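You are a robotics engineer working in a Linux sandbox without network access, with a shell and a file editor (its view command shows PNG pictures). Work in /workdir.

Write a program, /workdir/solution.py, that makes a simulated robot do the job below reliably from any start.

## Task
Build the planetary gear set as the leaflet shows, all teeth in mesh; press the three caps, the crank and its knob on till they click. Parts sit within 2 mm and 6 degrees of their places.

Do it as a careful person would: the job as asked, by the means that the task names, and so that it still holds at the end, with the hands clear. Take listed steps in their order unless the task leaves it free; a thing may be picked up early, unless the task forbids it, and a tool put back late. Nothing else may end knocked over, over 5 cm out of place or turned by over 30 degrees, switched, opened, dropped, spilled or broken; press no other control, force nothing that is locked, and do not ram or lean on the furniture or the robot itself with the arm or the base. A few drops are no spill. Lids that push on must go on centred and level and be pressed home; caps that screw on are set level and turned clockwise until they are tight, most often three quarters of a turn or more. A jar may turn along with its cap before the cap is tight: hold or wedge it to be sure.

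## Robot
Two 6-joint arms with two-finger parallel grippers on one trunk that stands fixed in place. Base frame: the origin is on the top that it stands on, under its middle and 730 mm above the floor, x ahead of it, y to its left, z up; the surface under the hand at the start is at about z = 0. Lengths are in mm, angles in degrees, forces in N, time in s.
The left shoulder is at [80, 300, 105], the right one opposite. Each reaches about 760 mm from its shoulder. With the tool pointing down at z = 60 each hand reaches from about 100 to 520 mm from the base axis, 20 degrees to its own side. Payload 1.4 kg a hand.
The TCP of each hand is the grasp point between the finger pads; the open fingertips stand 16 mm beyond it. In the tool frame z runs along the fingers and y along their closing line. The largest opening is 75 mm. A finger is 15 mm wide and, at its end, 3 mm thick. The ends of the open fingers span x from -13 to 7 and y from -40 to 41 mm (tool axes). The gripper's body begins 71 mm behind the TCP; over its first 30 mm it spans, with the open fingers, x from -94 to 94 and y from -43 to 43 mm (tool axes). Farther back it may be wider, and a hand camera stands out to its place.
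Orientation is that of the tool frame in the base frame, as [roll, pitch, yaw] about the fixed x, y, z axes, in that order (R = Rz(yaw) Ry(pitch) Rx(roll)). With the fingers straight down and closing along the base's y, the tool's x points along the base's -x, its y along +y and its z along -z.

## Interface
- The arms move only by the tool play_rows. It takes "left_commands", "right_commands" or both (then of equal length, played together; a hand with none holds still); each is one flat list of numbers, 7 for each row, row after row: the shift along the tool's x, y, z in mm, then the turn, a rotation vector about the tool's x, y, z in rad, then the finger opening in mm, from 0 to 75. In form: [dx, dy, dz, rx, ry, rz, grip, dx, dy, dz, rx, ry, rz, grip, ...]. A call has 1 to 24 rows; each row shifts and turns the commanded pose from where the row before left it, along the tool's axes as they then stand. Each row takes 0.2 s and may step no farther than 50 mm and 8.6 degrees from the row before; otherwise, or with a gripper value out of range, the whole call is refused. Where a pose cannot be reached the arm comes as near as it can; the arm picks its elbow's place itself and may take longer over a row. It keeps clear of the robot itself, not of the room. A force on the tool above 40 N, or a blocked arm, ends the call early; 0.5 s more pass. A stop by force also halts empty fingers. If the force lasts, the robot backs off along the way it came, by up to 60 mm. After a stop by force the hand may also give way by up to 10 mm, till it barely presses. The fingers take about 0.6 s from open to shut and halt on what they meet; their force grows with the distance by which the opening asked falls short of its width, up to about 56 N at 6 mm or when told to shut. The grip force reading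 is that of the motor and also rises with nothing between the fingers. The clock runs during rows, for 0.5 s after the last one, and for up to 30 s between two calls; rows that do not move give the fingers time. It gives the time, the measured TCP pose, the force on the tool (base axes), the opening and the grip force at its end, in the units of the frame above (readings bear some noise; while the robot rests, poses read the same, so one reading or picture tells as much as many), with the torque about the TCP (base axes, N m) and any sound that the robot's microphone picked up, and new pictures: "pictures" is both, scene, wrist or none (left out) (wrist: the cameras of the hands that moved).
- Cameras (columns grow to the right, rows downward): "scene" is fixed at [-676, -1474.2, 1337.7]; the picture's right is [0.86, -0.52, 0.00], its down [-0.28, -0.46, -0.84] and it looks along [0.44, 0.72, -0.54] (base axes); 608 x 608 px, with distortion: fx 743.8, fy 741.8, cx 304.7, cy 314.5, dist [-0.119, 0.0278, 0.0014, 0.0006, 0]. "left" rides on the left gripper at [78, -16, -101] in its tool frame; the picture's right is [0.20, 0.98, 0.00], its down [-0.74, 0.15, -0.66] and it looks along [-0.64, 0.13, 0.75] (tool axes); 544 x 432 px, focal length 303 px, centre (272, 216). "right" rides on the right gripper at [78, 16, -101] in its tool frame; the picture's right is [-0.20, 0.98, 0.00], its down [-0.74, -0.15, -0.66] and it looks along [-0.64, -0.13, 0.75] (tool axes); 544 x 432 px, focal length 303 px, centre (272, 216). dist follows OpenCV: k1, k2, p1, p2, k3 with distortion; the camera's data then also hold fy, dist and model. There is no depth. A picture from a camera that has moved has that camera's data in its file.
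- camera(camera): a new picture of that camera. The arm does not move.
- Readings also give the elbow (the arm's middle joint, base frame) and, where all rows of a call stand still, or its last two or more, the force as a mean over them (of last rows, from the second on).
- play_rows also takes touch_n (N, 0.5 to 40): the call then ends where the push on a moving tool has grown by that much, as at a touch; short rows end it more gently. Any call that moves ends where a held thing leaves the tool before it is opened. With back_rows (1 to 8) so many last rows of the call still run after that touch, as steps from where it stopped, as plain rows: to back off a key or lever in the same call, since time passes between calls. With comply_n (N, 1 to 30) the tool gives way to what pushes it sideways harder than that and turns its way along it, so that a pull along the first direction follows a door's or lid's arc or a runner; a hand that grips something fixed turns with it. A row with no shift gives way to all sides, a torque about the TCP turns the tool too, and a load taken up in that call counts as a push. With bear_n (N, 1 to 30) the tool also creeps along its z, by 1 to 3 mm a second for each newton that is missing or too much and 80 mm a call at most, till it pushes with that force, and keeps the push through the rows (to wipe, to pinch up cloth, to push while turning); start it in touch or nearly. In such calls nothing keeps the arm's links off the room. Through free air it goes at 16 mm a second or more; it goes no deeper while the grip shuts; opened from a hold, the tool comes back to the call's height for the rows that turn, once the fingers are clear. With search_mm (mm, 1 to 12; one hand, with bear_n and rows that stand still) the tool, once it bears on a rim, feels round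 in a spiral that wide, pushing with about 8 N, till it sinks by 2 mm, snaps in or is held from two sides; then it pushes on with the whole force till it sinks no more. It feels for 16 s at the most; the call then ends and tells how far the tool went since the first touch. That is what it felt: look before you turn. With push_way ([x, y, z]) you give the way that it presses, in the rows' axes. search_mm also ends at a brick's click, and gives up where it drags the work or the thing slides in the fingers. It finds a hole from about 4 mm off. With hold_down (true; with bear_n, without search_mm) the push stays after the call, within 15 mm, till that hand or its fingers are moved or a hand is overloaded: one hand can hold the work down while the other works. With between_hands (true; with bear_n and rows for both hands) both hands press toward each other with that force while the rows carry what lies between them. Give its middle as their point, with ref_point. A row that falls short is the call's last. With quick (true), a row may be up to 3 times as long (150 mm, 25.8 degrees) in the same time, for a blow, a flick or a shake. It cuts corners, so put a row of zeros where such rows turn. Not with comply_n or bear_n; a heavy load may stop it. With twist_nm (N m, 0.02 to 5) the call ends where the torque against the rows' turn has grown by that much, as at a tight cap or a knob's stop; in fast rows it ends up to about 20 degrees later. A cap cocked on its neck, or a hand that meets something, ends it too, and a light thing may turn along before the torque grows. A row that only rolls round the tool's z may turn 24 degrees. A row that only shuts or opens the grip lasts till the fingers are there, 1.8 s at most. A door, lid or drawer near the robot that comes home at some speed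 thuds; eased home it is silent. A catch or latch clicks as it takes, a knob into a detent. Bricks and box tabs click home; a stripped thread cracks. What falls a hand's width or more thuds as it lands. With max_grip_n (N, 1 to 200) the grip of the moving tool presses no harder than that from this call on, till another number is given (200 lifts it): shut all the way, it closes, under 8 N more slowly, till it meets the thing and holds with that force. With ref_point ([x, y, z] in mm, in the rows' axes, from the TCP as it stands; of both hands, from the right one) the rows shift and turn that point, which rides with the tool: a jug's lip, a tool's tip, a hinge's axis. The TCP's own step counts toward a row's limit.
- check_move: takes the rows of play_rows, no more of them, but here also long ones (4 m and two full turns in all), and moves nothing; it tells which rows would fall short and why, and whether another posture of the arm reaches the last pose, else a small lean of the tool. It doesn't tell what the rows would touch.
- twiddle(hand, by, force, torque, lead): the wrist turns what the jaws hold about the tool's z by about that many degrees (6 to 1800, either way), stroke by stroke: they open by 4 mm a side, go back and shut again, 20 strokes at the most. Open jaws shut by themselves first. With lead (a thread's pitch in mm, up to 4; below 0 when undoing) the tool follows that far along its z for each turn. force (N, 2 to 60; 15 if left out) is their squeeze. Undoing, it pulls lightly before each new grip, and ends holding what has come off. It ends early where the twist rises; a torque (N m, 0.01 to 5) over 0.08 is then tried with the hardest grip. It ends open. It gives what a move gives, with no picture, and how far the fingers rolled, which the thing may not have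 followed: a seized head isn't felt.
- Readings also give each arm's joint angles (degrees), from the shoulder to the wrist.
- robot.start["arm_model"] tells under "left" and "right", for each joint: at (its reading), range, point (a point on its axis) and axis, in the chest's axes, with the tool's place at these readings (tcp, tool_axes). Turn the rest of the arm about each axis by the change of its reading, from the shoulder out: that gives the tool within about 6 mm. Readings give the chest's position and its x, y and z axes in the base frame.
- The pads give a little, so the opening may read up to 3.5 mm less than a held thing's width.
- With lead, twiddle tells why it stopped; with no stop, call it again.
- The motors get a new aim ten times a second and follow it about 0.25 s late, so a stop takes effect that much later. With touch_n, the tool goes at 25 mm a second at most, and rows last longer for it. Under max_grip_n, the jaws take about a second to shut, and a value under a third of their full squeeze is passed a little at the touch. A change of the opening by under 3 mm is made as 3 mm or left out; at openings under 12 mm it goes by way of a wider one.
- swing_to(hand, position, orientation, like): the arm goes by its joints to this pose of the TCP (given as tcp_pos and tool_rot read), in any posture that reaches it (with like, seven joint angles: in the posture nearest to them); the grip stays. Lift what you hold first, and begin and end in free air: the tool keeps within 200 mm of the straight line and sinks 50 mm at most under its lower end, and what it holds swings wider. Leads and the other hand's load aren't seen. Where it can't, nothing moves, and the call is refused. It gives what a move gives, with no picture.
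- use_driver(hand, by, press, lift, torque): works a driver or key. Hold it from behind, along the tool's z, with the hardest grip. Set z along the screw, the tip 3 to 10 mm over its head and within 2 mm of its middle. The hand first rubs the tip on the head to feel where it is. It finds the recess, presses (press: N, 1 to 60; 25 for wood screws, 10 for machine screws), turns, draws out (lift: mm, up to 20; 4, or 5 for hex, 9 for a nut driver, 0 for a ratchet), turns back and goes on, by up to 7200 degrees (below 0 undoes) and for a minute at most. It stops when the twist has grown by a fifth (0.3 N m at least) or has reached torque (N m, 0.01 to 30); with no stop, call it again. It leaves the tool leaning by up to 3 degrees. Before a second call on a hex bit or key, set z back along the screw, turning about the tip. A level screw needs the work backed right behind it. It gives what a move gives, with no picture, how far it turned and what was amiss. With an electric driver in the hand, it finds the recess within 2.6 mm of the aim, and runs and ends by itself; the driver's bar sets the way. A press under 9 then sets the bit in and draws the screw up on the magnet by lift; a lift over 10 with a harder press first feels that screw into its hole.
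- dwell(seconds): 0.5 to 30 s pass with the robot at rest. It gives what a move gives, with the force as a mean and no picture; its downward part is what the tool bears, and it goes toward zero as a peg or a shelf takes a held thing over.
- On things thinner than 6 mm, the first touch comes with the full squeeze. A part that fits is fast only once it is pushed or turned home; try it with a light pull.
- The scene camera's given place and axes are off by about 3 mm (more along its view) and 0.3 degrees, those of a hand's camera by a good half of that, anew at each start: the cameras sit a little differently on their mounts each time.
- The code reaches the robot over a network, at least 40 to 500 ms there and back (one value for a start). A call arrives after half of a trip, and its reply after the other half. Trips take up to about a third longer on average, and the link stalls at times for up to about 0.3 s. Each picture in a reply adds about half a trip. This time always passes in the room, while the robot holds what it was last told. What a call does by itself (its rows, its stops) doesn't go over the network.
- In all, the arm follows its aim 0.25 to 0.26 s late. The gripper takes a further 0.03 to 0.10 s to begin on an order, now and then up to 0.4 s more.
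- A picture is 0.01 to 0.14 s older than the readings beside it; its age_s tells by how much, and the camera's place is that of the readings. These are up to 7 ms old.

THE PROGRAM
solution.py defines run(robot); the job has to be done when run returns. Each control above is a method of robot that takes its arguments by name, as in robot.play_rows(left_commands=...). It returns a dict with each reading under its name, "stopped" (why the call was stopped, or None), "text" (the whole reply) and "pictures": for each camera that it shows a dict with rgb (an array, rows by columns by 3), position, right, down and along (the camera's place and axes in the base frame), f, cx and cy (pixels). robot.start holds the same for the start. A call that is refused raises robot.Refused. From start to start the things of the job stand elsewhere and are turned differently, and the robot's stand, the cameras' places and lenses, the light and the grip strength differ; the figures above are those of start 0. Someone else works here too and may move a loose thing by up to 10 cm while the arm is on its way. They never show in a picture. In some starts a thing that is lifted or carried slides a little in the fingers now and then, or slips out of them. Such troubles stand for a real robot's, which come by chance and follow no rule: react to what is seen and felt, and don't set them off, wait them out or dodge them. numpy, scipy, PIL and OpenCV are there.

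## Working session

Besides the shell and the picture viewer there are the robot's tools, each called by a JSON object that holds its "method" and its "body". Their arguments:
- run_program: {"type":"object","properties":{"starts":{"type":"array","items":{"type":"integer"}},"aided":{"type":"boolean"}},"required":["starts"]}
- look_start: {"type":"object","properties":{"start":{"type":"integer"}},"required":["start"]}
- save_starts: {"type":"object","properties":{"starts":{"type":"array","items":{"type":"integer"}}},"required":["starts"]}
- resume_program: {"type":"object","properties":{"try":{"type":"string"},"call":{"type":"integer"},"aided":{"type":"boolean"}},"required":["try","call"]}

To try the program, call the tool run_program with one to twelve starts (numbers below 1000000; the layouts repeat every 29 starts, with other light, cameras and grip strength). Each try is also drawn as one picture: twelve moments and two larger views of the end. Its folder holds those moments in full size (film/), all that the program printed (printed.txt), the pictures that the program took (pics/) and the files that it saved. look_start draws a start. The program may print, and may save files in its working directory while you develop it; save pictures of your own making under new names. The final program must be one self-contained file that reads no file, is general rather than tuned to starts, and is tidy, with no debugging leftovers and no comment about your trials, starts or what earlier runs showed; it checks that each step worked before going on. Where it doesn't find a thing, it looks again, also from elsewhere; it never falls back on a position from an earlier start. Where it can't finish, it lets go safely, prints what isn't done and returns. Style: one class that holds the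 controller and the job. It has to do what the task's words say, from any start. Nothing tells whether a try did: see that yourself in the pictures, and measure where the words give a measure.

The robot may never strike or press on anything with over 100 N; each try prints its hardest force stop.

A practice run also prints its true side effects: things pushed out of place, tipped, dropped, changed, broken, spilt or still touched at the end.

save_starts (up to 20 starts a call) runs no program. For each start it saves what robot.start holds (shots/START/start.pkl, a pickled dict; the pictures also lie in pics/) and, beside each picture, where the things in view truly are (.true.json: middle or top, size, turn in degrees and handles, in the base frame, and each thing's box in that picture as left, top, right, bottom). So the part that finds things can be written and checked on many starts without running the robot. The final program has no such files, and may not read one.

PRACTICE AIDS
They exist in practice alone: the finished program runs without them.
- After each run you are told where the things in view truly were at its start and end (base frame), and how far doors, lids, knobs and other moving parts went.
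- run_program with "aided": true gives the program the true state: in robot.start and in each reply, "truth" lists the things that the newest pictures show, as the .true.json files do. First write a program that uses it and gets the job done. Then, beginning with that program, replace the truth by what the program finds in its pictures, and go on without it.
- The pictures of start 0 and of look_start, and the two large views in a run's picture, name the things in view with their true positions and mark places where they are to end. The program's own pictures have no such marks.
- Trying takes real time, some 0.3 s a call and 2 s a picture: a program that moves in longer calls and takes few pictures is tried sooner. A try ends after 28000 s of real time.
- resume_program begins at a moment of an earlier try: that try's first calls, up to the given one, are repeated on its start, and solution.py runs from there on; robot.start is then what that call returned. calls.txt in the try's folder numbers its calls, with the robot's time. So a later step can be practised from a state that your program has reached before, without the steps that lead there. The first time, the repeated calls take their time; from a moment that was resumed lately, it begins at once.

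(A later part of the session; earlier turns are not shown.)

View /workdir/v/a.png

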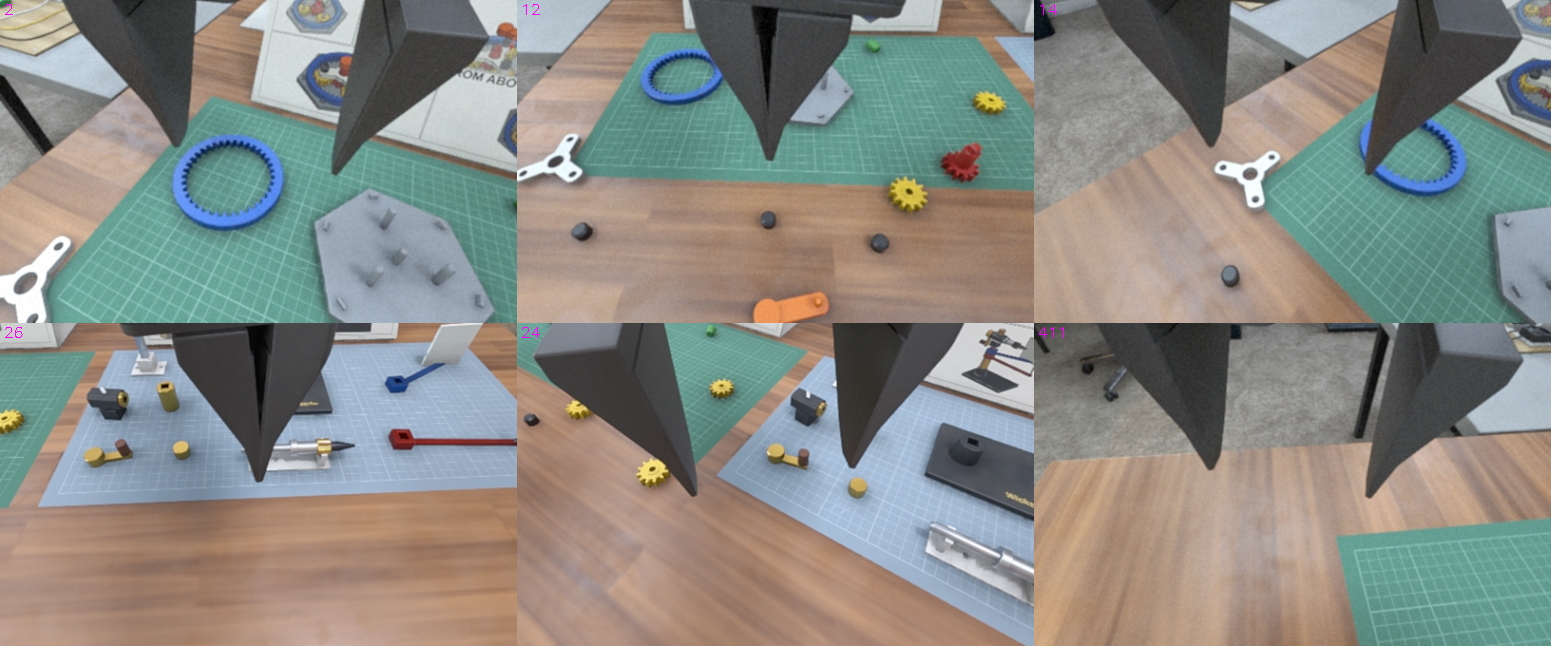

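```bash
cd /workdir && ls && wc -l src/*.py && cat mk.sh && cat ed.py && cat src/a_geo.py src/b_parts.py
```

```text
__pycache__
c0.py
c1.py
c2.py
c3.py
c_vis_old.py
cal.pkl
cal1.txt
clean.py
col.py
dbg.py
dev.py
e1.py
e2.py
e3.py
e4.py
e5.py
e6.py
ed.py
ex.py
f1.py
f2.py
f3.py
f4.py
f5.py
gfit.py
grid.py
j1.py
k0.py
k1.py
k2.py
k3.py
k4.py
lastlook.py
lay.py
lg.py
lib0.py
lib1.py
mk.sh
mont.py
off.py
pic.py
pics
rect.py
rs.sh
runs
sh.py
shots
sm.sh
solution.py
src
st1.py
st2.py
st3.py
st4.py
start0
stop7.py
t1.py
t2.py
tab.py
tr.py
trk0.py
v
wrap.py
x1.py
x2.py
x_k.py
x_res.py
  146 src/a_geo.py
  160 src/b_parts.py
  382 src/c_vis.py
   83 src/d_arm.py
  282 src/e_job.py
  260 src/f_see.py
  402 src/g_do.py
 1715 total
cd /workdir; cat src/a_geo.py src/b_parts.py src/c_vis.py src/d_arm.py src/e_job.py src/f_see.py src/g_do.py > clean.py
if [ "$1" = final ]; then cp clean.py solution.py; else cat clean.py wrap.py $1 > solution.py; fi; python -m py_compile solution.py
def sub(f,a,b,n=1):
    f='/workdir/'+f; s=open(f).read(); assert a in s,(f,a); open(f,'w').write(s.replace(a,b) if n==0 else s.replace(a,b,n))
def between(f,a,b,new):
    f='/workdir/'+f; s=open(f).read(); i=s.index(a); j=s.index(b,i) if b else len(s); open(f,'w').write(s[:i]+new+s[j:])
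A,B,C,D,E,F,G=['src/'+n+'.py' for n in('a_geo','b_parts','c_vis','d_arm','e_job','f_see','g_do')]
"""Builds the planetary gear set of the leaflet with a two-armed robot.

The hand cameras find the parts, calibrate the arms and guide every pick and fit: the outline of a
solid model is matched to the edges in the picture. Poses are 4 x 4 matrices; mm, degrees and N.
"""
import math
from contextlib import suppress
from itertools import accumulate
from types import SimpleNamespace as Record

import cv2
import numpy as np
from scipy import ndimage
from scipy.spatial.transform import Rotation

# ---------------------------------------------------------------- poses


def turn(vector):
    """The rotation matrix of a rotation vector in degrees."""
    return cv2.Rodrigues(np.radians(np.asarray(vector, float)))[0]


def turn_vector(matrix):
    return Rotation.from_matrix(matrix[:3, :3]).as_rotvec(degrees=True)


def pose(position=(0, 0, 0), rotation=None):
    matrix = np.eye(4)
    matrix[:3, 3] = position
    if rotation is not None:
        matrix[:3, :3] = rotation
    return matrix


def shift(x=0.0, y=0.0, z=0.0):
    return pose((x, y, z))


def spin(axis, degrees):
    """A turn about the x (0), y (1) or z (2) axis."""
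    i, j = (axis + 1) % 3, (axis + 2) % 3
    cos, sin = math.cos(math.radians(degrees)), math.sin(math.radians(degrees))
    matrix = np.eye(4)
    matrix[i, i], matrix[i, j], matrix[j, i], matrix[j, j] = cos, -sin, sin, cos
    return matrix


def inverse(matrix):
    return pose(-matrix[:3, :3].T @ matrix[:3, 3], matrix[:3, :3].T)


def apply(matrix, points):
    return np.asarray(points) @ matrix[:3, :3].T + matrix[:3, 3]


def nudged(matrix, step):
    """The pose shifted by step[:3] and turned about its own origin by step[3:]."""
    return pose(matrix[:3, 3] + step[:3], turn(step[3:6]) @ matrix[:3, :3])


def offset(matrix, reference):
    """The step that nudges the reference pose into this one."""
    return np.r_[matrix[:3, 3] - reference[:3, 3], turn_vector(matrix[:3, :3] @ reference[:3, :3].T)]


def heading(matrix):
    return math.degrees(math.atan2(matrix[1, 0], matrix[0, 0]))


def tilt(matrix):
    return math.degrees(math.acos(np.clip(matrix[2, 2], -1, 1)))


def wrap(angle, period=360.0):
    return (angle + period / 2) % period - period / 2


def ramp(value, low, high):
    return np.clip((value - low) / (high - low), 0, 1)


def unit(vectors):
    return vectors / (np.linalg.norm(vectors, axis=-1, keepdims=True) + 1e-9)


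def blurred(information, noise):
    """What is left of an information matrix when noise of this covariance is added."""
    return np.linalg.solve(np.eye(len(noise)) + information @ noise, information)


# ---------------------------------------------------------------- solids


def circle(radius, count=24, x=0.0, y=0.0, start=0.0):
    angles = np.radians(start + np.arange(count) * 360 / count)
    return np.c_[x + radius * np.cos(angles), y + radius * np.sin(angles)]


def box(x0, x1, y0, y1):
    return np.array([[x0, y0], [x1, y0], [x1, y1], [x0, y1]], float)


def repeated(outline, count):
    """An outline repeated all the way round the origin."""
    return np.vstack([np.asarray(outline) @ spin(2, k * 360 / count)[:2, :2].T for k in range(count)])


def mirrored(half):
    """An outline from its half below the x axis."""
    half = np.asarray(half, float)
    return np.vstack([half, half[::-1] * [1, -1]])


def loft(*levels):
    """A body through (outline, z) levels, from the bottom up; outlines run anticlockwise."""
    return np.array([np.c_[outline, np.full(len(outline), z)] for outline, z in levels])


def lathe(*levels, x=0.0, y=0.0):
    return loft(*[(circle(radius, 24, x, y), z) for radius, z in levels])


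def solid(*bodies, spacing=1.5):
    """Faces and edge samples of a solid. A body is a loft, or a list of a loft and its holes."""
    quads, facing, lids, edges = [], [], [], []
    for body in bodies:
        walls = [body] if isinstance(body, np.ndarray) else [body[0]] + [hole[:, ::-1] for hole in body[1:]]
        lids += [[wall[end] for wall in walls] for end in (0, -1)]
        for wall in walls:
            beside = np.roll(wall, -1, axis=1)
            normals = unit(np.cross(beside[1:] - wall[:-1], wall[1:] - beside[:-1]))
            quads.append(np.stack([wall[:-1], beside[:-1], beside[1:], wall[1:]], 2).reshape(-1, 4, 3))
            facing.append(normals.reshape(-1, 3))
            up = np.broadcast_to([0, 0, 1.0], normals[:1].shape)
            stack = np.concatenate([-up, normals, up])
            edges.append(np.stack([wall, beside, stack[:-1], stack[1:]], 2).reshape(-1, 4, 3))
            edges.append(np.stack([wall[:-1], wall[1:], normals, np.roll(normals, 1, axis=1)], 2).reshape(-1, 4, 3))
    edges = np.concatenate(edges)
    counts = np.maximum(1, np.round(np.linalg.norm(edges[:, 1] - edges[:, 0], axis=1) / spacing)).astype(int)
    share = np.concatenate([(np.arange(count) + 0.5) / count for count in counts])
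    start, end, left, right = np.repeat(edges, counts, axis=0).transpose(1, 0, 2)
    return Record(quads=np.concatenate(quads), facing=np.concatenate(facing), lids=lids,
                  points=start + share[:, None] * (end - start), along=unit(end - start), left=left, right=right)


# ---------------------------------------------------------------- the parts
# A part's origin is the middle of its foot, on its main axis; gears have a tooth along x.

PINS = circle(30, 3)
PLATE, GEAR_HEIGHT, CRANK_REACH, GRID_PITCH = 8.0, 10.5, 38.0, 10.0
DOWN = np.diag([-1.0, 1, -1, 1])


def tool_at(x, y, z, yaw, pitch):
    """A tool pose: the fingers point down, or ahead by the pitch; ahead is away from the hand's camera."""
    return shift(x, y, z) @ spin(2, yaw) @ spin(1, -pitch) @ DOWN


def toothed(flank, count):
    """A gear's wall; its teeth have this flank and are thinned toward both faces."""
    levels = ((0.65, 0), (1, 1), (1, GEAR_HEIGHT - 1), (0.65, GEAR_HEIGHT))
    return loft(*[(repeated(mirrored(np.array(flank) * [1, width]), count), z) for width, z in levels])


def prism(outline, height):
    return loft((outline, 0), (outline, height))


def square(half):
    return box(-half, half, -half, half)


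def discs(places, radius, top):
    """Upright posts that fill a part: x, y, the radius of the hollow's middle, half the width, the top."""
    return [(x, y, 0, radius, top) for x, y in places]


def grips(copies, centres, yaws, pitches, depths):
    """The tool poses that hold a part, as an array of symmetric copies by variants."""
    variants = [tool_at(*centre, yaw, pitch) @ shift((15 - depth) / 3, 0, -depth)
                for centre in centres for yaw in yaws for pitch in pitches for depth in depths]
    return np.array([spin(2, 360 * k / copies) @ np.array(variants) for k in range(copies)])


def thumbs(opening, *spots):
    """An opening, and the tool poses that set the lowest corner of the fingertips on one of these spots."""
    return opening, np.array([[tool_at(*spot, yaw, pitch) @ shift(-4.5 * np.sign(pitch), 0, -15)
                               for yaw in range(0, 360, 15) for pitch in (-25, -15, -8, 8, 15, 25, 35)]
                              for spot in spots])


def lying(radius, length):
    return shift(-length / 2, 0, radius) @ spin(1, 90)


def kind_of_part(name, colour, bodies, period, posts, twins=(), detail=(), rests=(np.eye(4),), **handling):
    """What is known of a kind of part.

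    period is the turn after which its outline repeats (0: round). twins are poses that have the same
    outline and differ only in the detail. rests are the ways it can lie on the table. Of the handling,
    width is what the fingers hold; entry and release are the heights over its seat at which it starts
    to fit and at which it is let go; a part that clicks is pressed home.
    """
    shape = solid(*bodies, spacing=1.5 if period else 0.8)
    return Record(name=name, colour=colour, shape=shape, period=period, posts=np.array(posts, float),
                  twins=[np.eye(4), *twins], detail=solid(*detail, spacing=0.7) if detail else None, rests=rests,
                  middle=(shape.points.min(axis=0) + shape.points.max(axis=0)) / 2 * ([0, 0, 1] if period < 360 else 1),
                  **handling)


def make_kinds():
    leans = range(-30, 51, 5)
    teeth = toothed([(12.5, -2.15), (15, -1.7), (17, -0.75)], 12)
    pins = [lathe((3.5, PLATE), (3.5, 33.5), (2.1, 36), x=x, y=y) for x, y in PINS]
    lugs = [loft(*[(box(inner, 61, -4, 4) @ spin(2, angle)[:2, :2].T, z) for inner, z in ((56.6, PLATE), (58.6, 13))])
            for angle in range(0, 360, 60)]
    key = loft((square(4), 33.5), (square(4), 39), (square(2.8), 41))
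    spoke = mirrored([(11.3, -8), (33, -8), (36.5, -6.3), (38, -2.8)])
    spider = repeated(np.vstack([spoke, circle(13.9, 24)[3:6]]), 3)
    bores = [lathe((8.1, 0), (8.1, 7.6))] + [lathe((3.8, 0), (3.8, 7.6), x=x, y=y) for x, y in PINS]
    lever = mirrored([(0, -7), (42, -7), (45, -5.6), (46.2, -2.8)])
    return (
        kind_of_part("base", "grey", [prism(circle(70, 6), PLATE), *pins, *lugs], 60,
                     discs([(0, 0)], 68, PLATE) + discs(PINS, 3.5, 36) + discs([(0, 0)], 3.5, 28)
                     + discs(circle(58.8, 6), 4.5, 13), twins=[spin(2, 60)], detail=pins),
        kind_of_part("ring gear", "blue",
                     [[prism(circle(56, 72), GEAR_HEIGHT), toothed([(47.6, -2.1), (43.4, -0.95)], 36)]], 10,
                     [(0, 0, 49.7, 6.3, GEAR_HEIGHT)], width=12.8, entry=5, release=0.3, clicks=False,
                     thumbs=thumbs(0, (51.5, 0, GEAR_HEIGHT)),
                     grips=spin(2, 5) @ grips(36, [(49.6, 0, 7)], (90, -90), leans, (11,))),
        kind_of_part("planet gear", "yellow",
                     [[teeth, lathe((3.75, 0), (3.75, GEAR_HEIGHT))],
                      [lathe((7, 10), (7, 12)), lathe((3.75, 10), (3.75, 12))]], 30,
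                     discs([(0, 0)], 17, GEAR_HEIGHT) + discs([(0, 0)], 7, 12), width=33.2, entry=28, release=7.5,
                     clicks=False, thumbs=thumbs(17, (0, 0, GEAR_HEIGHT)), grips=grips(12, [(0, 0, 7.5)], (15,), leans, (12,))),
        kind_of_part("sun gear", "red", [teeth, lathe((7.3, 10), (7.3, 32.8), (6.6, 33.5)), key], 30,
                     discs([(0, 0)], 17, GEAR_HEIGHT) + discs([(0, 0)], 7.3, 33.5) + discs([(0, 0)], 5.6, 41),
                     twins=[spin(2, 30), spin(2, 60)], detail=[key], width=14.6, entry=20, release=0.5, clicks=False,
                     thumbs=thumbs(0, (0, 0, 41)), grips=grips(12, [(0, 0, 25)], (0, 15), leans, (7,))),
        kind_of_part("planet carrier", "white", [[prism(spider, 7.6), *bores]], 120,
                     discs([(0, 0)], 13.9, 7.6) + discs(np.vstack([PINS, PINS * 0.65]), 8, 7.6), width=16, entry=21.5,
                     release=1, clicks=False, thumbs=thumbs(20, (0, 0, 7.6)),
                     grips=grips(3, [(24, 0, 5.2), (29, 0, 5.2)], (0, 180), leans, (12,))),
        kind_of_part("pin cap", "black", [lathe((6.5, 0), (7, 0.5), (7, 10.2), (5.3, 11.9))], 0,
                     discs([(0, 0)], 7, 12), width=14, entry=6.3, release=0, clicks=True,
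                     thumbs=thumbs(0, (0, 0, 11.9)), grips=grips(24, [(0, 0, 7.5)], (0,), leans, (10.5,))),
        kind_of_part("crank", "orange",
                     [lathe((10, 0), (10, 10.8), (9.4, 11.4)), prism(lever, 9),
                      lathe((2.9, 9), (2.9, 16.3), (1.9, 18), x=CRANK_REACH)], 360,
                     discs([(0, 0)], 10, 11.4) + discs([(x, 0) for x in (12, 21, 30, 39)], 7, 9)
                     + discs([(CRANK_REACH, 0)], 3, 18), width=20, entry=7.5, release=0, clicks=True,
                     thumbs=thumbs(0, (0, 0, 11.4)), grips=grips(1, [(0, 0, 7)], (-10, 0, 10, 170, 180, 190), leans, (11,))),
        kind_of_part("crank knob", "green", [lathe((6.1, 0), (7.5, 1.4), (7.5, 18.6), (6.1, 20))], 0,
                     discs([(0, 0)], 7.5, 20), twins=[shift(z=20) @ spin(1, 180)],
                     rests=(lying(7.5, 20), np.eye(4)), width=15, entry=9, release=0, clicks=True,
                     thumbs=thumbs(0, (0, 0, 20)), grips=grips(24, [(0, 0, 14)], (0,), range(-90, 91, 5), (11,))))


BASE, RING, PLANET, SUN, CARRIER, CAP, CRANK, KNOB = KINDS = make_kinds()
GEARING = {CRANK.name: 1, SUN.name: 1, PLANET.name: -1, RING.name: -1 / 3}
STEPS = [RING, PLANET, PLANET, PLANET, SUN, CARRIER, CAP, CAP, CAP, CRANK, KNOB]


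def posts_of(kind, place):
    """The posts that fill a part at this pose; one that is not upright gets a row along its axis."""
    if tilt(place) < 10:
        posts = kind.posts.copy()
        posts[:, :2] = apply(place, posts[:, :3] * [1, 1, 0])[:, :2]
        return posts + [0, 0, 0, 0, place[2, 3]]
    radius = np.hypot(*(kind.shape.points - kind.middle)[:, :2].T).max()
    axis = apply(place, kind.middle + np.outer([-0.5, 0, 0.5], [0, 0, kind.middle[2]]))
    return np.array(discs(axis[:, :2], radius, apply(place, kind.shape.points)[:, 2].max()))


def nearest_copy(kind, place, reference, twins=False):
    """Of the poses that look the same as this one, the one that is turned least from the reference."""
    period = kind.period * (1 if twins or not kind.period else len(kind.twins))
    options = []
    for twin in kind.twins if twins and not kind.period else [np.eye(4)]:
        between = inverse(place @ twin) @ reference
        angle = math.degrees(math.atan2(between[1, 0] - between[0, 1], between[0, 0] + between[1, 1]))
        options.append(place @ twin @ spin(2, angle - wrap(angle, period) if period else angle))
    return max(options, key=lambda option: np.trace(option[:3, :3].T @ reference[:3, :3]))


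def at_rest(kind, place):
    """The nearest pose in which a part lies flat on the table."""
    axis = place[:3, 2]
    if abs(axis[2]) > 0.7:
        level = spin(2, heading(place)) @ spin(0, 180 * (axis[2] < 0))
    else:
        level = spin(2, math.degrees(math.atan2(axis[1], axis[0]))) @ spin(1, 90)
    x, y, _ = apply(place, kind.middle) - apply(level, kind.middle)
    return shift(x, y, -apply(level, kind.shape.points)[:, 2].min()) @ level


def copies(kind, place):
    """All poses in which a part does the same as in this one."""
    return np.array([place @ spin(2, 360 * k / len(kind.grips)) for k in range(len(kind.grips))])


def middle_of(part):
    return apply(part.pose, part.kind.middle)
```

```bash
cd /workdir && cat src/c_vis.py src/d_arm.py
```

```text
# ---------------------------------------------------------------- pictures


def camera_pose(picture):
    left, _, right = np.linalg.svd(np.array([picture["right"], picture["down"], picture["along"]]).T)
    return pose(picture["position"], left @ right)


def develop(picture):
    """A view from a hand's picture. The gripper's grey rail gives the white balance."""
    rgb, focal = picture["rgb"], np.array([picture["f"], picture.get("fy", picture["f"])])
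    centre = np.array([picture["cx"], picture["cy"]]) - 0.5
    if "dist" in picture:
        rgb = cv2.undistort(rgb, np.vstack([np.c_[np.diag(focal), centre], [0, 0, 1]]), np.array(picture["dist"]))
    white = np.median(rgb[398:428, 180:360].reshape(-1, 3), axis=0) + 1
    return Record(image=(rgb * (white.mean() / white)).astype(np.float32), grey=float(np.median(rgb[:200])) + 1,
                  maps={}, focal=focal, centre=centre)


def backdrop(view):
    """The picture with all small things taken out: the colour of the table around each pixel."""
    if "backdrop" not in view.maps:
        size = view.image.shape[1::-1]
        small = cv2.resize(view.image, None, fx=0.25, fy=0.25, interpolation=cv2.INTER_AREA)
        hidden = cv2.resize(view.hidden, small.shape[1::-1], interpolation=cv2.INTER_AREA) > 0
        small = small[tuple(ndimage.distance_transform_edt(hidden, return_distances=False, return_indices=True))]
        window = 2 * int(np.clip(7.5 * view.focal[0] / view.pose[2, 3], 7, 18)) + 1
        view.maps["backdrop"] = cv2.resize(cv2.medianBlur(np.clip(small, 0, 255).astype(np.uint8), window),
                                           size).astype(np.float32)
    return view.maps["backdrop"]


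def likeness(view, colour):
    """For each pixel, from 0 to 1, how much it looks like the named colour, also under glare."""
    if colour not in view.maps:
        image, table = cv2.GaussianBlur(view.image, (0, 0), 0.7), backdrop(view)
        red, green, blue = cv2.split(image)
        top = np.maximum(np.maximum(red, green), blue) + 8
        low = np.minimum(np.minimum(red, green), blue)
        light = (red + green + blue) / 3 / view.grey
        neutral = ramp(np.maximum(np.maximum(red - blue, (green - red) * 0.9), (blue - red) * 0.7) / top, 0.3, 0.1)

        def orange():
            warmth, behind = (shades @ np.float32([0.5, 0.5, -1]) for shades in (image, table))
            hue = (red - green) / np.maximum(red - blue, 5)
            plain = ramp((red - blue) / top, 0.62, 0.78)
            standing_out = ramp((warmth - 1.15 * np.maximum(behind, 0)) / top, 0.02, 0.11)
            return (np.maximum(plain, standing_out * ramp((red - blue) / top, 0.25, 0.4))
                    * ramp(hue, 0.26, 0.38) * ramp(hue, 0.95, 0.85))

        def black():
            hue = table - table.mean(axis=2, keepdims=True)
            strength = np.linalg.norm(hue, axis=2) + 1e-3
            brightest = table.max(axis=2) + 8
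            darkness = np.take_along_axis(image, table.argmax(axis=2)[..., None], 2)[..., 0] / brightest
            tinted = np.sum(image * hue, axis=2) / strength / top / (strength / brightest + 0.06)
            own = ramp((top - 8 - low) / (top + 12), 0.5, 0.35)
            return np.maximum(ramp(darkness, 0.88, 0.62) * ramp(tinted, 0.75, 0.35), ramp(light, 0.4, 0.2)) * own

        def knob_green():
            behind = np.clip((table[..., 1] - table[..., 2]) / (table.max(axis=2) + 8), 0, 0.16)
            return ramp((green - blue) / top - behind, 0.07, 0.28) * ramp((green - red) / top, 0.08, 0.3)

        rules = {
            "yellow": lambda: ramp((np.minimum(red, green) - blue) / top, 0.26, 0.5),
            "red": lambda: ramp(np.minimum(red - 2 * green + blue, red - blue) / top, 0.25, 0.5),
            "blue": lambda: ramp((blue - np.maximum(green, red)) / top, 0.17, 0.36),
            "green": knob_green,
            "orange": orange,
            "grey": lambda: neutral * ramp(light, 0.1, 0.25),
            "white": lambda: neutral * (0.6 * ramp(light, 0.35, 0.7) + 0.4 * ramp(light, 1.1, 1.7)),
            "black": black,
            "finger": lambda: ramp(light, 1.15, 0.55) * ramp((top - 8 - low) / (top + 12), 0.3, 0.14),
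            "mat": lambda: ramp(np.minimum((green - red) / 2, green - blue) / top, 0.0, 0.1),
            "wood": lambda: ramp(np.minimum(red - green, red - blue) / top, 0.06, 0.16),
        }
        view.maps[colour] = rules[colour]().astype(np.float32)
    return view.maps[colour]


def pixels(view, points):
    """Where points, given in the camera's own axes, show in its picture."""
    return points[..., :2] / np.maximum(points[..., 2:], 5.0) * view.focal + view.centre


def project(view, points):
    return pixels(view, apply(inverse(view.pose), points))


def ground_point(view, pixel, height):
    """Where the line of sight through a pixel comes down to that height."""
    ray = view.pose[:3, :3] @ np.r_[(pixel - view.centre) / view.focal, 1]
    return view.pose[:3, 3] + ray * (height - view.pose[2, 3]) / min(ray[2], -0.02)


def sample(image, places, outside=0.0):
    places = np.asarray(places, np.float32)
    if places.ndim == 2:
        return sample(image, places[:, None], outside)[:, 0]
    return cv2.remap(image, places[..., 0], places[..., 1], cv2.INTER_LINEAR, borderValue=outside)


def cover(view, shape, place):
    """The mask of the pixels that a solid covers."""
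    mask = np.zeros(view.image.shape[:2], np.uint8)
    local = inverse(view.pose) @ place
    front = np.sum((inverse(local)[:3, 3] - shape.quads[:, 0]) * shape.facing, axis=1) > 0

    def corners(points):
        return np.round(np.clip(pixels(view, apply(local, points)), -2000, 2000) * 16).astype(np.int32)

    for quad in corners(shape.quads[front]):
        cv2.fillConvexPoly(mask, quad, 1, shift=4)
    for lid in shape.lids:
        cv2.fillPoly(mask, [corners(loop) for loop in lid], 1, shift=4)
    return mask


def grown(mask, size):
    return cv2.dilate(mask, np.ones((size, size), np.uint8)).astype(np.float32)


def outline(view, shape, place, hidden):
    """The visible outline of a solid: its points (own axes), their pixels and outward normals."""
    local = inverse(view.pose) @ place
    sight = inverse(local)[:3, 3] - shape.points
    rim = np.sum(sight * shape.left, axis=1) * np.sum(sight * shape.right, axis=1) < 0
    points = shape.points[rim]
    spots = pixels(view, apply(local, points))
    along = unit(pixels(view, apply(local, points + 0.1 * shape.along[rim])) - spots)
    normals = np.c_[along[:, 1], -along[:, 0]]
    outward = pixels(view, apply(local, points + 0.1 * (shape.left + shape.right)[rim])) - spots
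    normals *= np.where(np.sum(normals * outward, axis=1) < 0, -1, 1)[:, None]
    mask = cover(view, shape, place).astype(np.float32)
    keep = sample(mask, spots + 2.0 * normals) < 0.3
    for step in (-2.5, 2.5):
        keep &= sample(hidden, spots + step * normals, 1.0) < 0.1
    return points[keep], spots[keep], normals[keep]


def find_edges(view, colour, spots, normals, reach, hidden):
    """Along each normal: how far off the colour's edge lies, in pixels, and how far to trust that."""
    steps = np.arange(-reach - 1.5, reach + 1.6, 0.5)
    lines = spots[:, None] + steps[None, :, None] * normals[:, None]
    profile = sample(likeness(view, colour), lines)
    drop = (profile[:, :-6] - profile[:, 6:]) * (sample(hidden, lines[:, 3:-3], 1.0) < 0.1)
    steps = steps[3:-3]
    best = np.argmax(drop * (1 - 0.5 * (steps / reach) ** 2), axis=1)
    weights = np.maximum(drop, 0) * (np.abs(steps - steps[best, None]) <= 1.5)
    found = weights @ steps / (weights.sum(axis=1) + 1e-6)
    return found, ramp(drop[np.arange(len(best)), best], 0.1, 0.4)


def refine_edges(view, spots, normals, found):
    """Moves each edge to where the pixels are half way between the colours on its two sides."""
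    steps = np.linspace(-2.2, 2.2, 11)
    for _ in range(2):
        lines = spots[:, None] + (found[:, None] + steps)[..., None] * normals[:, None]
        shades = sample(view.image, lines)
        shades = shades - shades[:, -1:]
        span = shades[:, 0]
        span = span - 0.7 * span.mean(axis=1, keepdims=True)
        share = np.einsum("nsc,nc->ns", shades, span)
        share = np.clip(share / (share[:, :1] + 1e-6), -0.2, 1.2)
        found = found + np.clip((share.sum(axis=1) - 5.5) * 0.44, -0.8, 0.8)
    return found


def member(kind, hidden, seat=np.eye(4), play=(0.01, 0.01), home=None):
    """One solid of a group. It may stand off its home by the first play and be turned by the second."""
    return Record(kind=kind, hidden=hidden, seat=seat, play=np.array(play)[[0, 0, 1]],
                  home=seat[:2, 3] if home is None else home, twist=0.0, share=0.0, count=0)


def edge_equations(view, one, place, reach):
    """How far off the picture's edges lie from a member's outline, and how its pose and play move them."""
    own = place @ one.seat
    points, spots, normals = outline(view, one.kind.shape, own, one.hidden)
    if len(points) < 6:
        return None
    found, trust = find_edges(view, one.kind.colour, spots, normals, reach, one.hidden)
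    if reach <= 2:
        found = refine_edges(view, spots, normals, found)
    world, camera = apply(own, points), inverse(view.pose)
    local, pull = apply(camera, world), view.focal * normals
    gradient = np.c_[pull, -np.sum(pull * local[:, :2], axis=1) / local[:, 2]] / local[:, 2:] @ camera[:3, :3]
    whole = np.c_[gradient, np.radians(np.cross(world - place[:3, 3], gradient))]
    play = np.c_[gradient @ place[:3, :2], np.radians(np.cross(world - own[:3, 3], gradient)) @ own[:3, 2]]
    return whole, np.c_[play, np.ones(len(points))], found, trust


def match(view, members, place, slack, reaches=(6, 4, 2.5, 2, 2), axes=np.eye(3), expected=None):
    """Fits the pose of a group of solids to the edges in the picture.

    slack is the spread of the pose about the expected one: three shifts and three turns, along the
    given axes. Each member has four more unknowns: its play, and a blur that widens its outline.
    The result holds the pose, the share of the outline that agrees with it, and what the picture
    alone tells of the pose: its information matrix and the pull that is left.
    """
    expected = place if expected is None else expected
    frame, size = np.kron(np.eye(2), axes), 6 + 4 * len(members)
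    prior = np.diag(np.concatenate([np.zeros(6)] + [np.r_[one.play, 0.12] ** -2.0 for one in members]))
    bound = np.pad(frame @ np.diag(1 / np.square(slack)) @ frame.T, (0, size - 6))
    for reach in reaches:
        rows = []
        for index, one in enumerate(members):
            equations = edge_equations(view, one, place, reach)
            if equations is not None:
                whole, own, found, trust = equations
                rows.append(np.c_[whole, np.pad(own, ((0, 0), (4 * index, size - 10 - 4 * index))), found, trust,
                                  trust * min(1.0, 40 / len(found)), np.full(len(found), index)])
        if not rows:
            return None
        slopes, (found, trust, worth, owner) = np.vstack(rows)[:, :size], np.vstack(rows)[:, size:].T
        strayed = np.concatenate([offset(place, expected)] + [np.r_[one.seat[:2, 3] - one.home, one.twist, 0]
                                                              for one in members])
        noise, step = max(0.3, reach / 7), np.zeros(size)
        for softness in (4, 3, 2, 1.5, 1.5):
            weights = worth / noise ** 2 / (1 + ((found - slopes @ step) / (softness * noise)) ** 2) ** 2
            normal, right = slopes.T * weights @ slopes + prior, slopes.T * weights @ found - prior @ strayed
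            step = np.linalg.solve(normal + bound, right - bound @ strayed)
        place = nudged(place, step)
        for one, (x, y, twist, _) in zip(members, step[6:].reshape(-1, 4)):
            one.seat, one.twist = shift(x, y) @ one.seat @ spin(2, twist), one.twist + twist
    agrees = (np.abs(found - slopes @ step) < 1.0) & (trust > 0.3)
    for index, one in enumerate(members):
        one.count = int(agrees[owner == index].sum())
        one.share = one.count / max(1, np.sum(owner == index))
    left, carry = right - normal @ step, np.linalg.solve(normal[6:, 6:], normal[6:, :6]).T
    return Record(pose=place, share=agrees.mean(), count=int(agrees.sum()), pull=left[:6] - carry @ left[6:],
                  information=normal[:6, :6] - carry @ normal[6:, :6])


def match_grid(view, yaw):
    """Fits the pose of the mat's printed grid, which tells the camera's height and lean very closely.

    The picture is laid flat and cut into tiles; in each, the lines must have the same phase.
    """
    brightness = np.log(view.image.sum(axis=2) + 20)
    mat = np.float32((likeness(view, "mat") > 0.5) & (view.hidden < 0.5))
    place = pose(ground_point(view, view.centre - [0, 30], 0)) @ spin(2, yaw)
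    cells = np.moveaxis(np.indices((360, 360, 1)), 0, -1)[:, :, 0] - [180.0, 180, 0]

    def tiles(values):
        return values.reshape(18, 20, 18, 20, -1).mean(axis=(1, 3)).reshape(18 * 18, -1)

    for reach in (30, 90, 400):
        spots = project(view, apply(place, cells))
        mask, flat = cv2.erode(np.floor(sample(mat, spots)), np.ones((5, 5))), sample(brightness, spots)
        lines = mask * np.clip(flat - cv2.blur(flat * mask, (10, 10)) / (cv2.blur(mask, (10, 10)) + 1e-3), -0.15, 0.15)
        waves = tiles(lines[..., None] * np.exp(-2j * np.pi * cells[..., :2] / GRID_PITCH))
        tile, way = np.nonzero((tiles(mask) > 0.7) & (np.abs(waves) > 0.15 * np.sqrt(tiles(lines ** 2))))
        points, across = apply(place, tiles(cells)[tile]), place[:3, way].T
        rays = points - view.pose[:3, 3]
        across = across - np.outer(np.sum(rays * across, axis=1) / (rays @ place[:3, 2]), place[:3, 2])
        slopes = np.c_[across, np.radians(np.cross(points - place[:3, 3], across))]
        paired = (np.linalg.norm(points[:, None] - points, axis=2) < reach) & (way[:, None] == way)
        one, other = np.nonzero(np.triu(paired, 1))
        if min(np.bincount(way, minlength=2)) < 12 or len(one) < 20:
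            return None
        found = np.angle(waves[tile, way][other] / waves[tile, way][one]) * GRID_PITCH / (2 * np.pi)
        slopes, step = slopes[one] - slopes[other], np.zeros(6)
        noise = np.hypot(*np.linalg.norm(rays, axis=1)[[one, other]]) / 1200
        for softness in (20, 8, 4, 2, 2):
            weights = noise ** -2 / (1 + ((found - slopes @ step) / (softness * noise)) ** 2) ** 2
            normal = slopes.T * weights @ slopes * len(tile) / len(one) / 2
            step = np.linalg.solve(normal + np.diag([1, 1, 0.02, 0.5, 0.5, 0.05]),
                                   slopes.T * weights @ found * len(tile) / len(one) / 2)
        place = nudged(place, step)
    if np.mean(np.abs(found - slopes @ step) < 3 * noise) < 0.75:
        return None
    flat = np.diag([0, 0, 1, 1, 1, 1])
    return Record(pose=place, information=flat @ normal @ flat)


def overlap(view, kind, place, hidden):
    """How well a part's mask and its colour coincide."""
    mask = cover(view, kind.shape, place)
    coloured, free = likeness(view, kind.colour) > 0.4, hidden < 0.5
    inside, around = (mask > 0) & free, (grown(mask, 9) > 0) & free
    return (inside & coloured).sum() / max(1, (inside | around & coloured).sum())


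def filled(view, kind, place):
    """How much of the room that a part would take in the picture has its colour."""
    inside = (cover(view, kind.shape, place) > 0) & (view.hidden < 0.5)
    return likeness(view, kind.colour)[inside].sum() / max(50, inside.sum())


def on_table(view, kind, place):
    """How much of what surrounds a part in the picture is green mat or bare wood."""
    mask = cover(view, kind.shape, place)
    around = (grown(mask, 19) > grown(mask, 7)) & (view.hidden < 0.5)
    return np.maximum(likeness(view, "mat"), likeness(view, "wood"))[around].sum() / max(1, around.sum())


def shows(view, kind, place):
    """How much of a part would show in the picture."""
    return np.mean(sample(view.hidden, project(view, apply(place, kind.shape.points[::5])), 1.0) < 0.5)


def guesses(view, kind, blob):
    """The poses on the table that explain a blob best."""
    area = blob.sum()
    centre = np.array(cv2.mean(np.argwhere(blob)[:, None, ::-1].astype(np.float32))[:2])
    scored = []
    for rest in kind.rests:
        middle = apply(rest, kind.middle)
        period = kind.period if tilt(rest) < 1 else 360
        for yaw in np.arange(0, period, min(15, period / 4)) if period else [0]:
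            spot = ground_point(view, centre, middle[2])
            for _ in range(2):
                place = shift(*spot[:2]) @ spin(2, yaw) @ shift(*-middle[:2]) @ rest
                mask = cover(view, kind.shape, place) * (view.hidden < 0.5)
                moments = cv2.moments(mask)
                if not 0.45 < area / max(1, moments["m00"]) < 1.6:
                    break
                shown = np.array([moments["m10"], moments["m01"]]) / moments["m00"]
                spot = spot + ground_point(view, centre, middle[2]) - ground_point(view, shown, middle[2])
            else:
                common = np.count_nonzero(mask & blob)
                scored.append((common / (area + moments["m00"] - common), place))
    scored.sort(key=lambda pair: -pair[0])
    return [place for score, place in scored[:3] if score > max(0.4, scored[0][0] - 0.1)]


def best_match(view, kind, starts, slack, reaches=(10, 6, 4, 2.5, 2, 2)):
    """The best fit of a single part from several starting poses, or None if none is convincing."""
    fits = []
    for start in starts:
        fit = match(view, [member(kind, view.hidden)], start, slack, reaches)
        if fit and fit.count >= 10 and fit.share > 0.55 and shows(view, kind, fit.pose) > 0.4:
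            common = overlap(view, kind, fit.pose, view.hidden)
            fit.score = fit.share * common
            if common > 0.6:
                fits.append(fit)
            if fit.score > 0.8:
                break
    return max(fits, key=lambda fit: fit.score, default=None)


def detect(view, kind, slack):
    """Fits of all parts of a kind that lie on the table in this view."""
    mask = ((likeness(view, kind.colour) > 0.4) & (view.hidden < 0.5)).astype(np.uint8)
    count, labels, stats, centres = cv2.connectedComponentsWithStats(
        cv2.morphologyEx(mask, cv2.MORPH_OPEN, np.ones((3, 3), np.uint8)))
    size, fits = np.ptp(kind.shape.points, axis=0).max(), []
    for label in range(1, count):
        distance = np.linalg.norm(ground_point(view, centres[label], 5) - view.pose[:3, 3])
        span = stats[label, 2:4].max() * distance / view.focal[0]
        if stats[label, 4] >= 25 and distance < 620 and 0.5 < span / size < 2.6:
            fits.append(best_match(view, kind, guesses(view, kind, labels == label), slack))
    return [fit for fit in fits if fit]


def bore_evidence(view, place, hidden):
    """Above zero if the knob's foot shows its dark bore at this pose, below if it is seen to be closed."""
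    facing = unit(place[:3, 3] - view.pose[:3, 3]) @ place[:3, 2]
    inner, outer = (project(view, apply(place, np.c_[circle(radius), np.zeros(24)])) for radius in (1.5, 4.3))
    if facing < 0.3 or sample(hidden, inner, 1.0).max() > 0.1:
        return 0.0
    inner, outer = (sample(view.image[..., 1], spots) + 5 for spots in (inner, outer))
    return (facing - 0.3) * np.clip(math.log(np.median(outer) / np.percentile(inner, 15)) - 0.2, -0.3, 0.3)


def detail_evidence(view, kind, place, hidden):
    """How strongly the picture shows edges where a part's detail has them; NaN if that is hidden."""
    _, spots, normals = outline(view, kind.detail, place, hidden)
    if len(spots) < 15:
        return np.nan
    inner, outer = sample(view.image, spots - normals), sample(view.image, spots + normals)
    return np.mean(np.sqrt(np.abs(inner - outer).sum(axis=1) / ((inner + outer).sum(axis=1) + 30)))


def twin_evidence(view, kind, place, hidden):
    """How much this picture speaks for each twin of a pose; near pictures count for more."""
    scale = view.focal[0] / np.linalg.norm(place[:3, 3] - view.pose[:3, 3])
    evidence = np.array([bore_evidence(view, place @ twin, hidden) if kind is KNOB
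                         else detail_evidence(view, kind, place @ twin, hidden) for twin in kind.twins])
    return np.nan_to_num(evidence - evidence.mean()) * scale ** 2


# ---------------------------------------------------------------- the arms

SIDES = {"left": 1, "right": -1}
LOWEST = np.array([-148, -88, 24, -88, 2, -118.0])
HIGHEST = np.array([173, 118, 175, 88, 178, 118.0])
STIFFNESS = np.array([80, 80, 80, 10, 10, 10]) * 1000 * np.pi / 180  # N mm per degree
WRIST = np.array([-44, 0, -166.3])
# What the readings miss: six joint offsets, four joints' sag in degrees per N m, the shift and lean of the stand.
ERROR_SPREAD = np.array([1, 1, 1, 3, 3, 3, 0.1, 0.15, 0.6, 0.5, 1.5, 1.5, 1.5, 0.3, 1])
# A finger's sections: z, back, front and thickness, in the tool's axes.
FINGER = np.array([(-71, -60, 9, 24), (-44.5, -47, 7.7, 19.3), (-13, -26.8, 7, 6.9), (8, -11.8, 6.8, 3.5),
                   (12.2, -7, 7.5, 2), (15, -4.7, 5.2, 1.7)])


def chain(side, joints):
    """The joints' places and axes, and the tool's pose."""
    links = [shift(60, 300 * side, 105) @ spin(2, -side * joints[0]), shift(20) @ spin(1, joints[1]),
             shift(z=264) @ spin(1, joints[2] - 90), shift(245, 0, 60) @ spin(1, joints[3] - 90),
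             shift(z=-74) @ spin(0, side * (joints[4] - 90)), spin(2, side * joints[5])]
    frames = np.array(list(accumulate(links, np.matmul)))
    axes = frames[np.arange(6), :3, [2, 1, 1, 1, 0, 2]] * np.array([-side, 1, 1, 1, side, side])[:, None]
    return frames[:, :3, 3], axes, frames[5] @ pose(WRIST) @ DOWN


def joints_for(side, tools):
    """The joint angles for one tool pose or many; NaN where the arm is too short."""
    x, y, z = np.moveaxis(tools[..., :3, 3] + tools[..., :3, :3] @ WRIST - [60, 300 * side, 105], -1, 0)
    bearing = np.arctan2(y, x)
    cos, sin = np.cos(bearing)[..., None], np.sin(bearing)[..., None]
    link = tools[..., :3, :3] * [-1, 1, -1]
    ahead, across = cos * link[..., 0, :] + sin * link[..., 1, :], cos * link[..., 1, :] - sin * link[..., 0, :]
    pitch = np.arctan2(ahead[..., 2], link[..., 2, 2])
    out, up = np.hypot(x, y) - 20 + 74 * np.sin(pitch), z + 74 * np.cos(pitch)
    forearm = math.hypot(245, 60)
    bend = (out ** 2 + up ** 2 - 264 ** 2 - forearm ** 2) / (2 * 264 * forearm)
    bend = np.arccos(np.where(np.abs(bend) <= 1, bend, np.nan))
    shoulder = np.arctan2(out, up) - np.arctan2(forearm * np.sin(bend), 264 + forearm * np.cos(bend))
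    elbow = bend + math.atan2(60, 245)
    return np.degrees(np.stack([-side * bearing, shoulder, elbow, pitch + np.pi - shoulder - elbow,
                                np.pi / 2 - side * np.arcsin(np.clip(across[..., 2], -1, 1)),
                                side * np.arctan2(across[..., 0], across[..., 1])], -1))


def bending(side, joints):
    """How the first ten of an arm's errors turn its joints in this posture."""
    places, axes, tool = chain(side, joints)
    centres = np.vstack([(places[1:4] + places[2:5]) / 2, places[4], apply(tool, [-35, 0, -100])])
    weights = np.array([1.47, 0.98, 0.47, 0.4, 0.9])[:, None] * [0, 0, -9.81e-3]
    torques = [np.cross(centres[j - 1:] - places[j], weights[j - 1:]).sum(axis=0) @ axes[j] for j in range(1, 5)]
    return np.c_[np.eye(6), np.eye(6)[:, 1:5] * torques]


def fingers(opening):
    return solid(*[loft(*[(box(back, front, *sorted([way * opening / 2, way * (opening / 2 + thick)])), z)
                          for z, back, front, thick in FINGER]) for way in (1, -1)], spacing=2)


def finger_balls(narrow, wide):
    """Balls (x, y, z, radius) on the skin of the room that the fingers take between two openings."""
    balls = []
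    for z in (15.3, 12, 8, 2, -5, -13, -24, -36, -50):
        back, front, thick = (np.interp(z, FINGER[:, 0], FINGER[:, k]) for k in (1, 2, 3))
        balls += [(x, way * y, z, 0 if z > -10 else 2) for x in np.linspace(back, front, 3 if z > 10 else 4)
                  for y in (narrow / 2, wide / 2 + thick) for way in (1, -1)]
    return np.array(balls)


def body_balls(side):
    """Balls that fill the gripper's body, its camera and the wrist."""
    rail = [(x, y, -83, 13) for x in (-82, -45, -5) for y in (-45, 0, 45)]
    return np.array(rail + [(-44, 0, -115, 45), (-44, 0, -166, 48), (87, -18 * side, -112, 24),
                            (45, -10 * side, -115, 18)], float)


def distances(points, posts):
    """How far each point is from the nearest post; below zero inside one."""
    x, y, z = np.moveaxis(points[..., None].astype(np.float32), -2, 0)
    posts = posts.astype(np.float32)
    beside = np.abs(np.hypot(x - posts[:, 0], y - posts[:, 1]) - posts[:, 2]) - posts[:, 3]
    above = z - posts[:, 4]
    return np.where(np.minimum(beside, above) > 0, np.hypot(beside, above), np.maximum(beside, above)).min(axis=-1)
```

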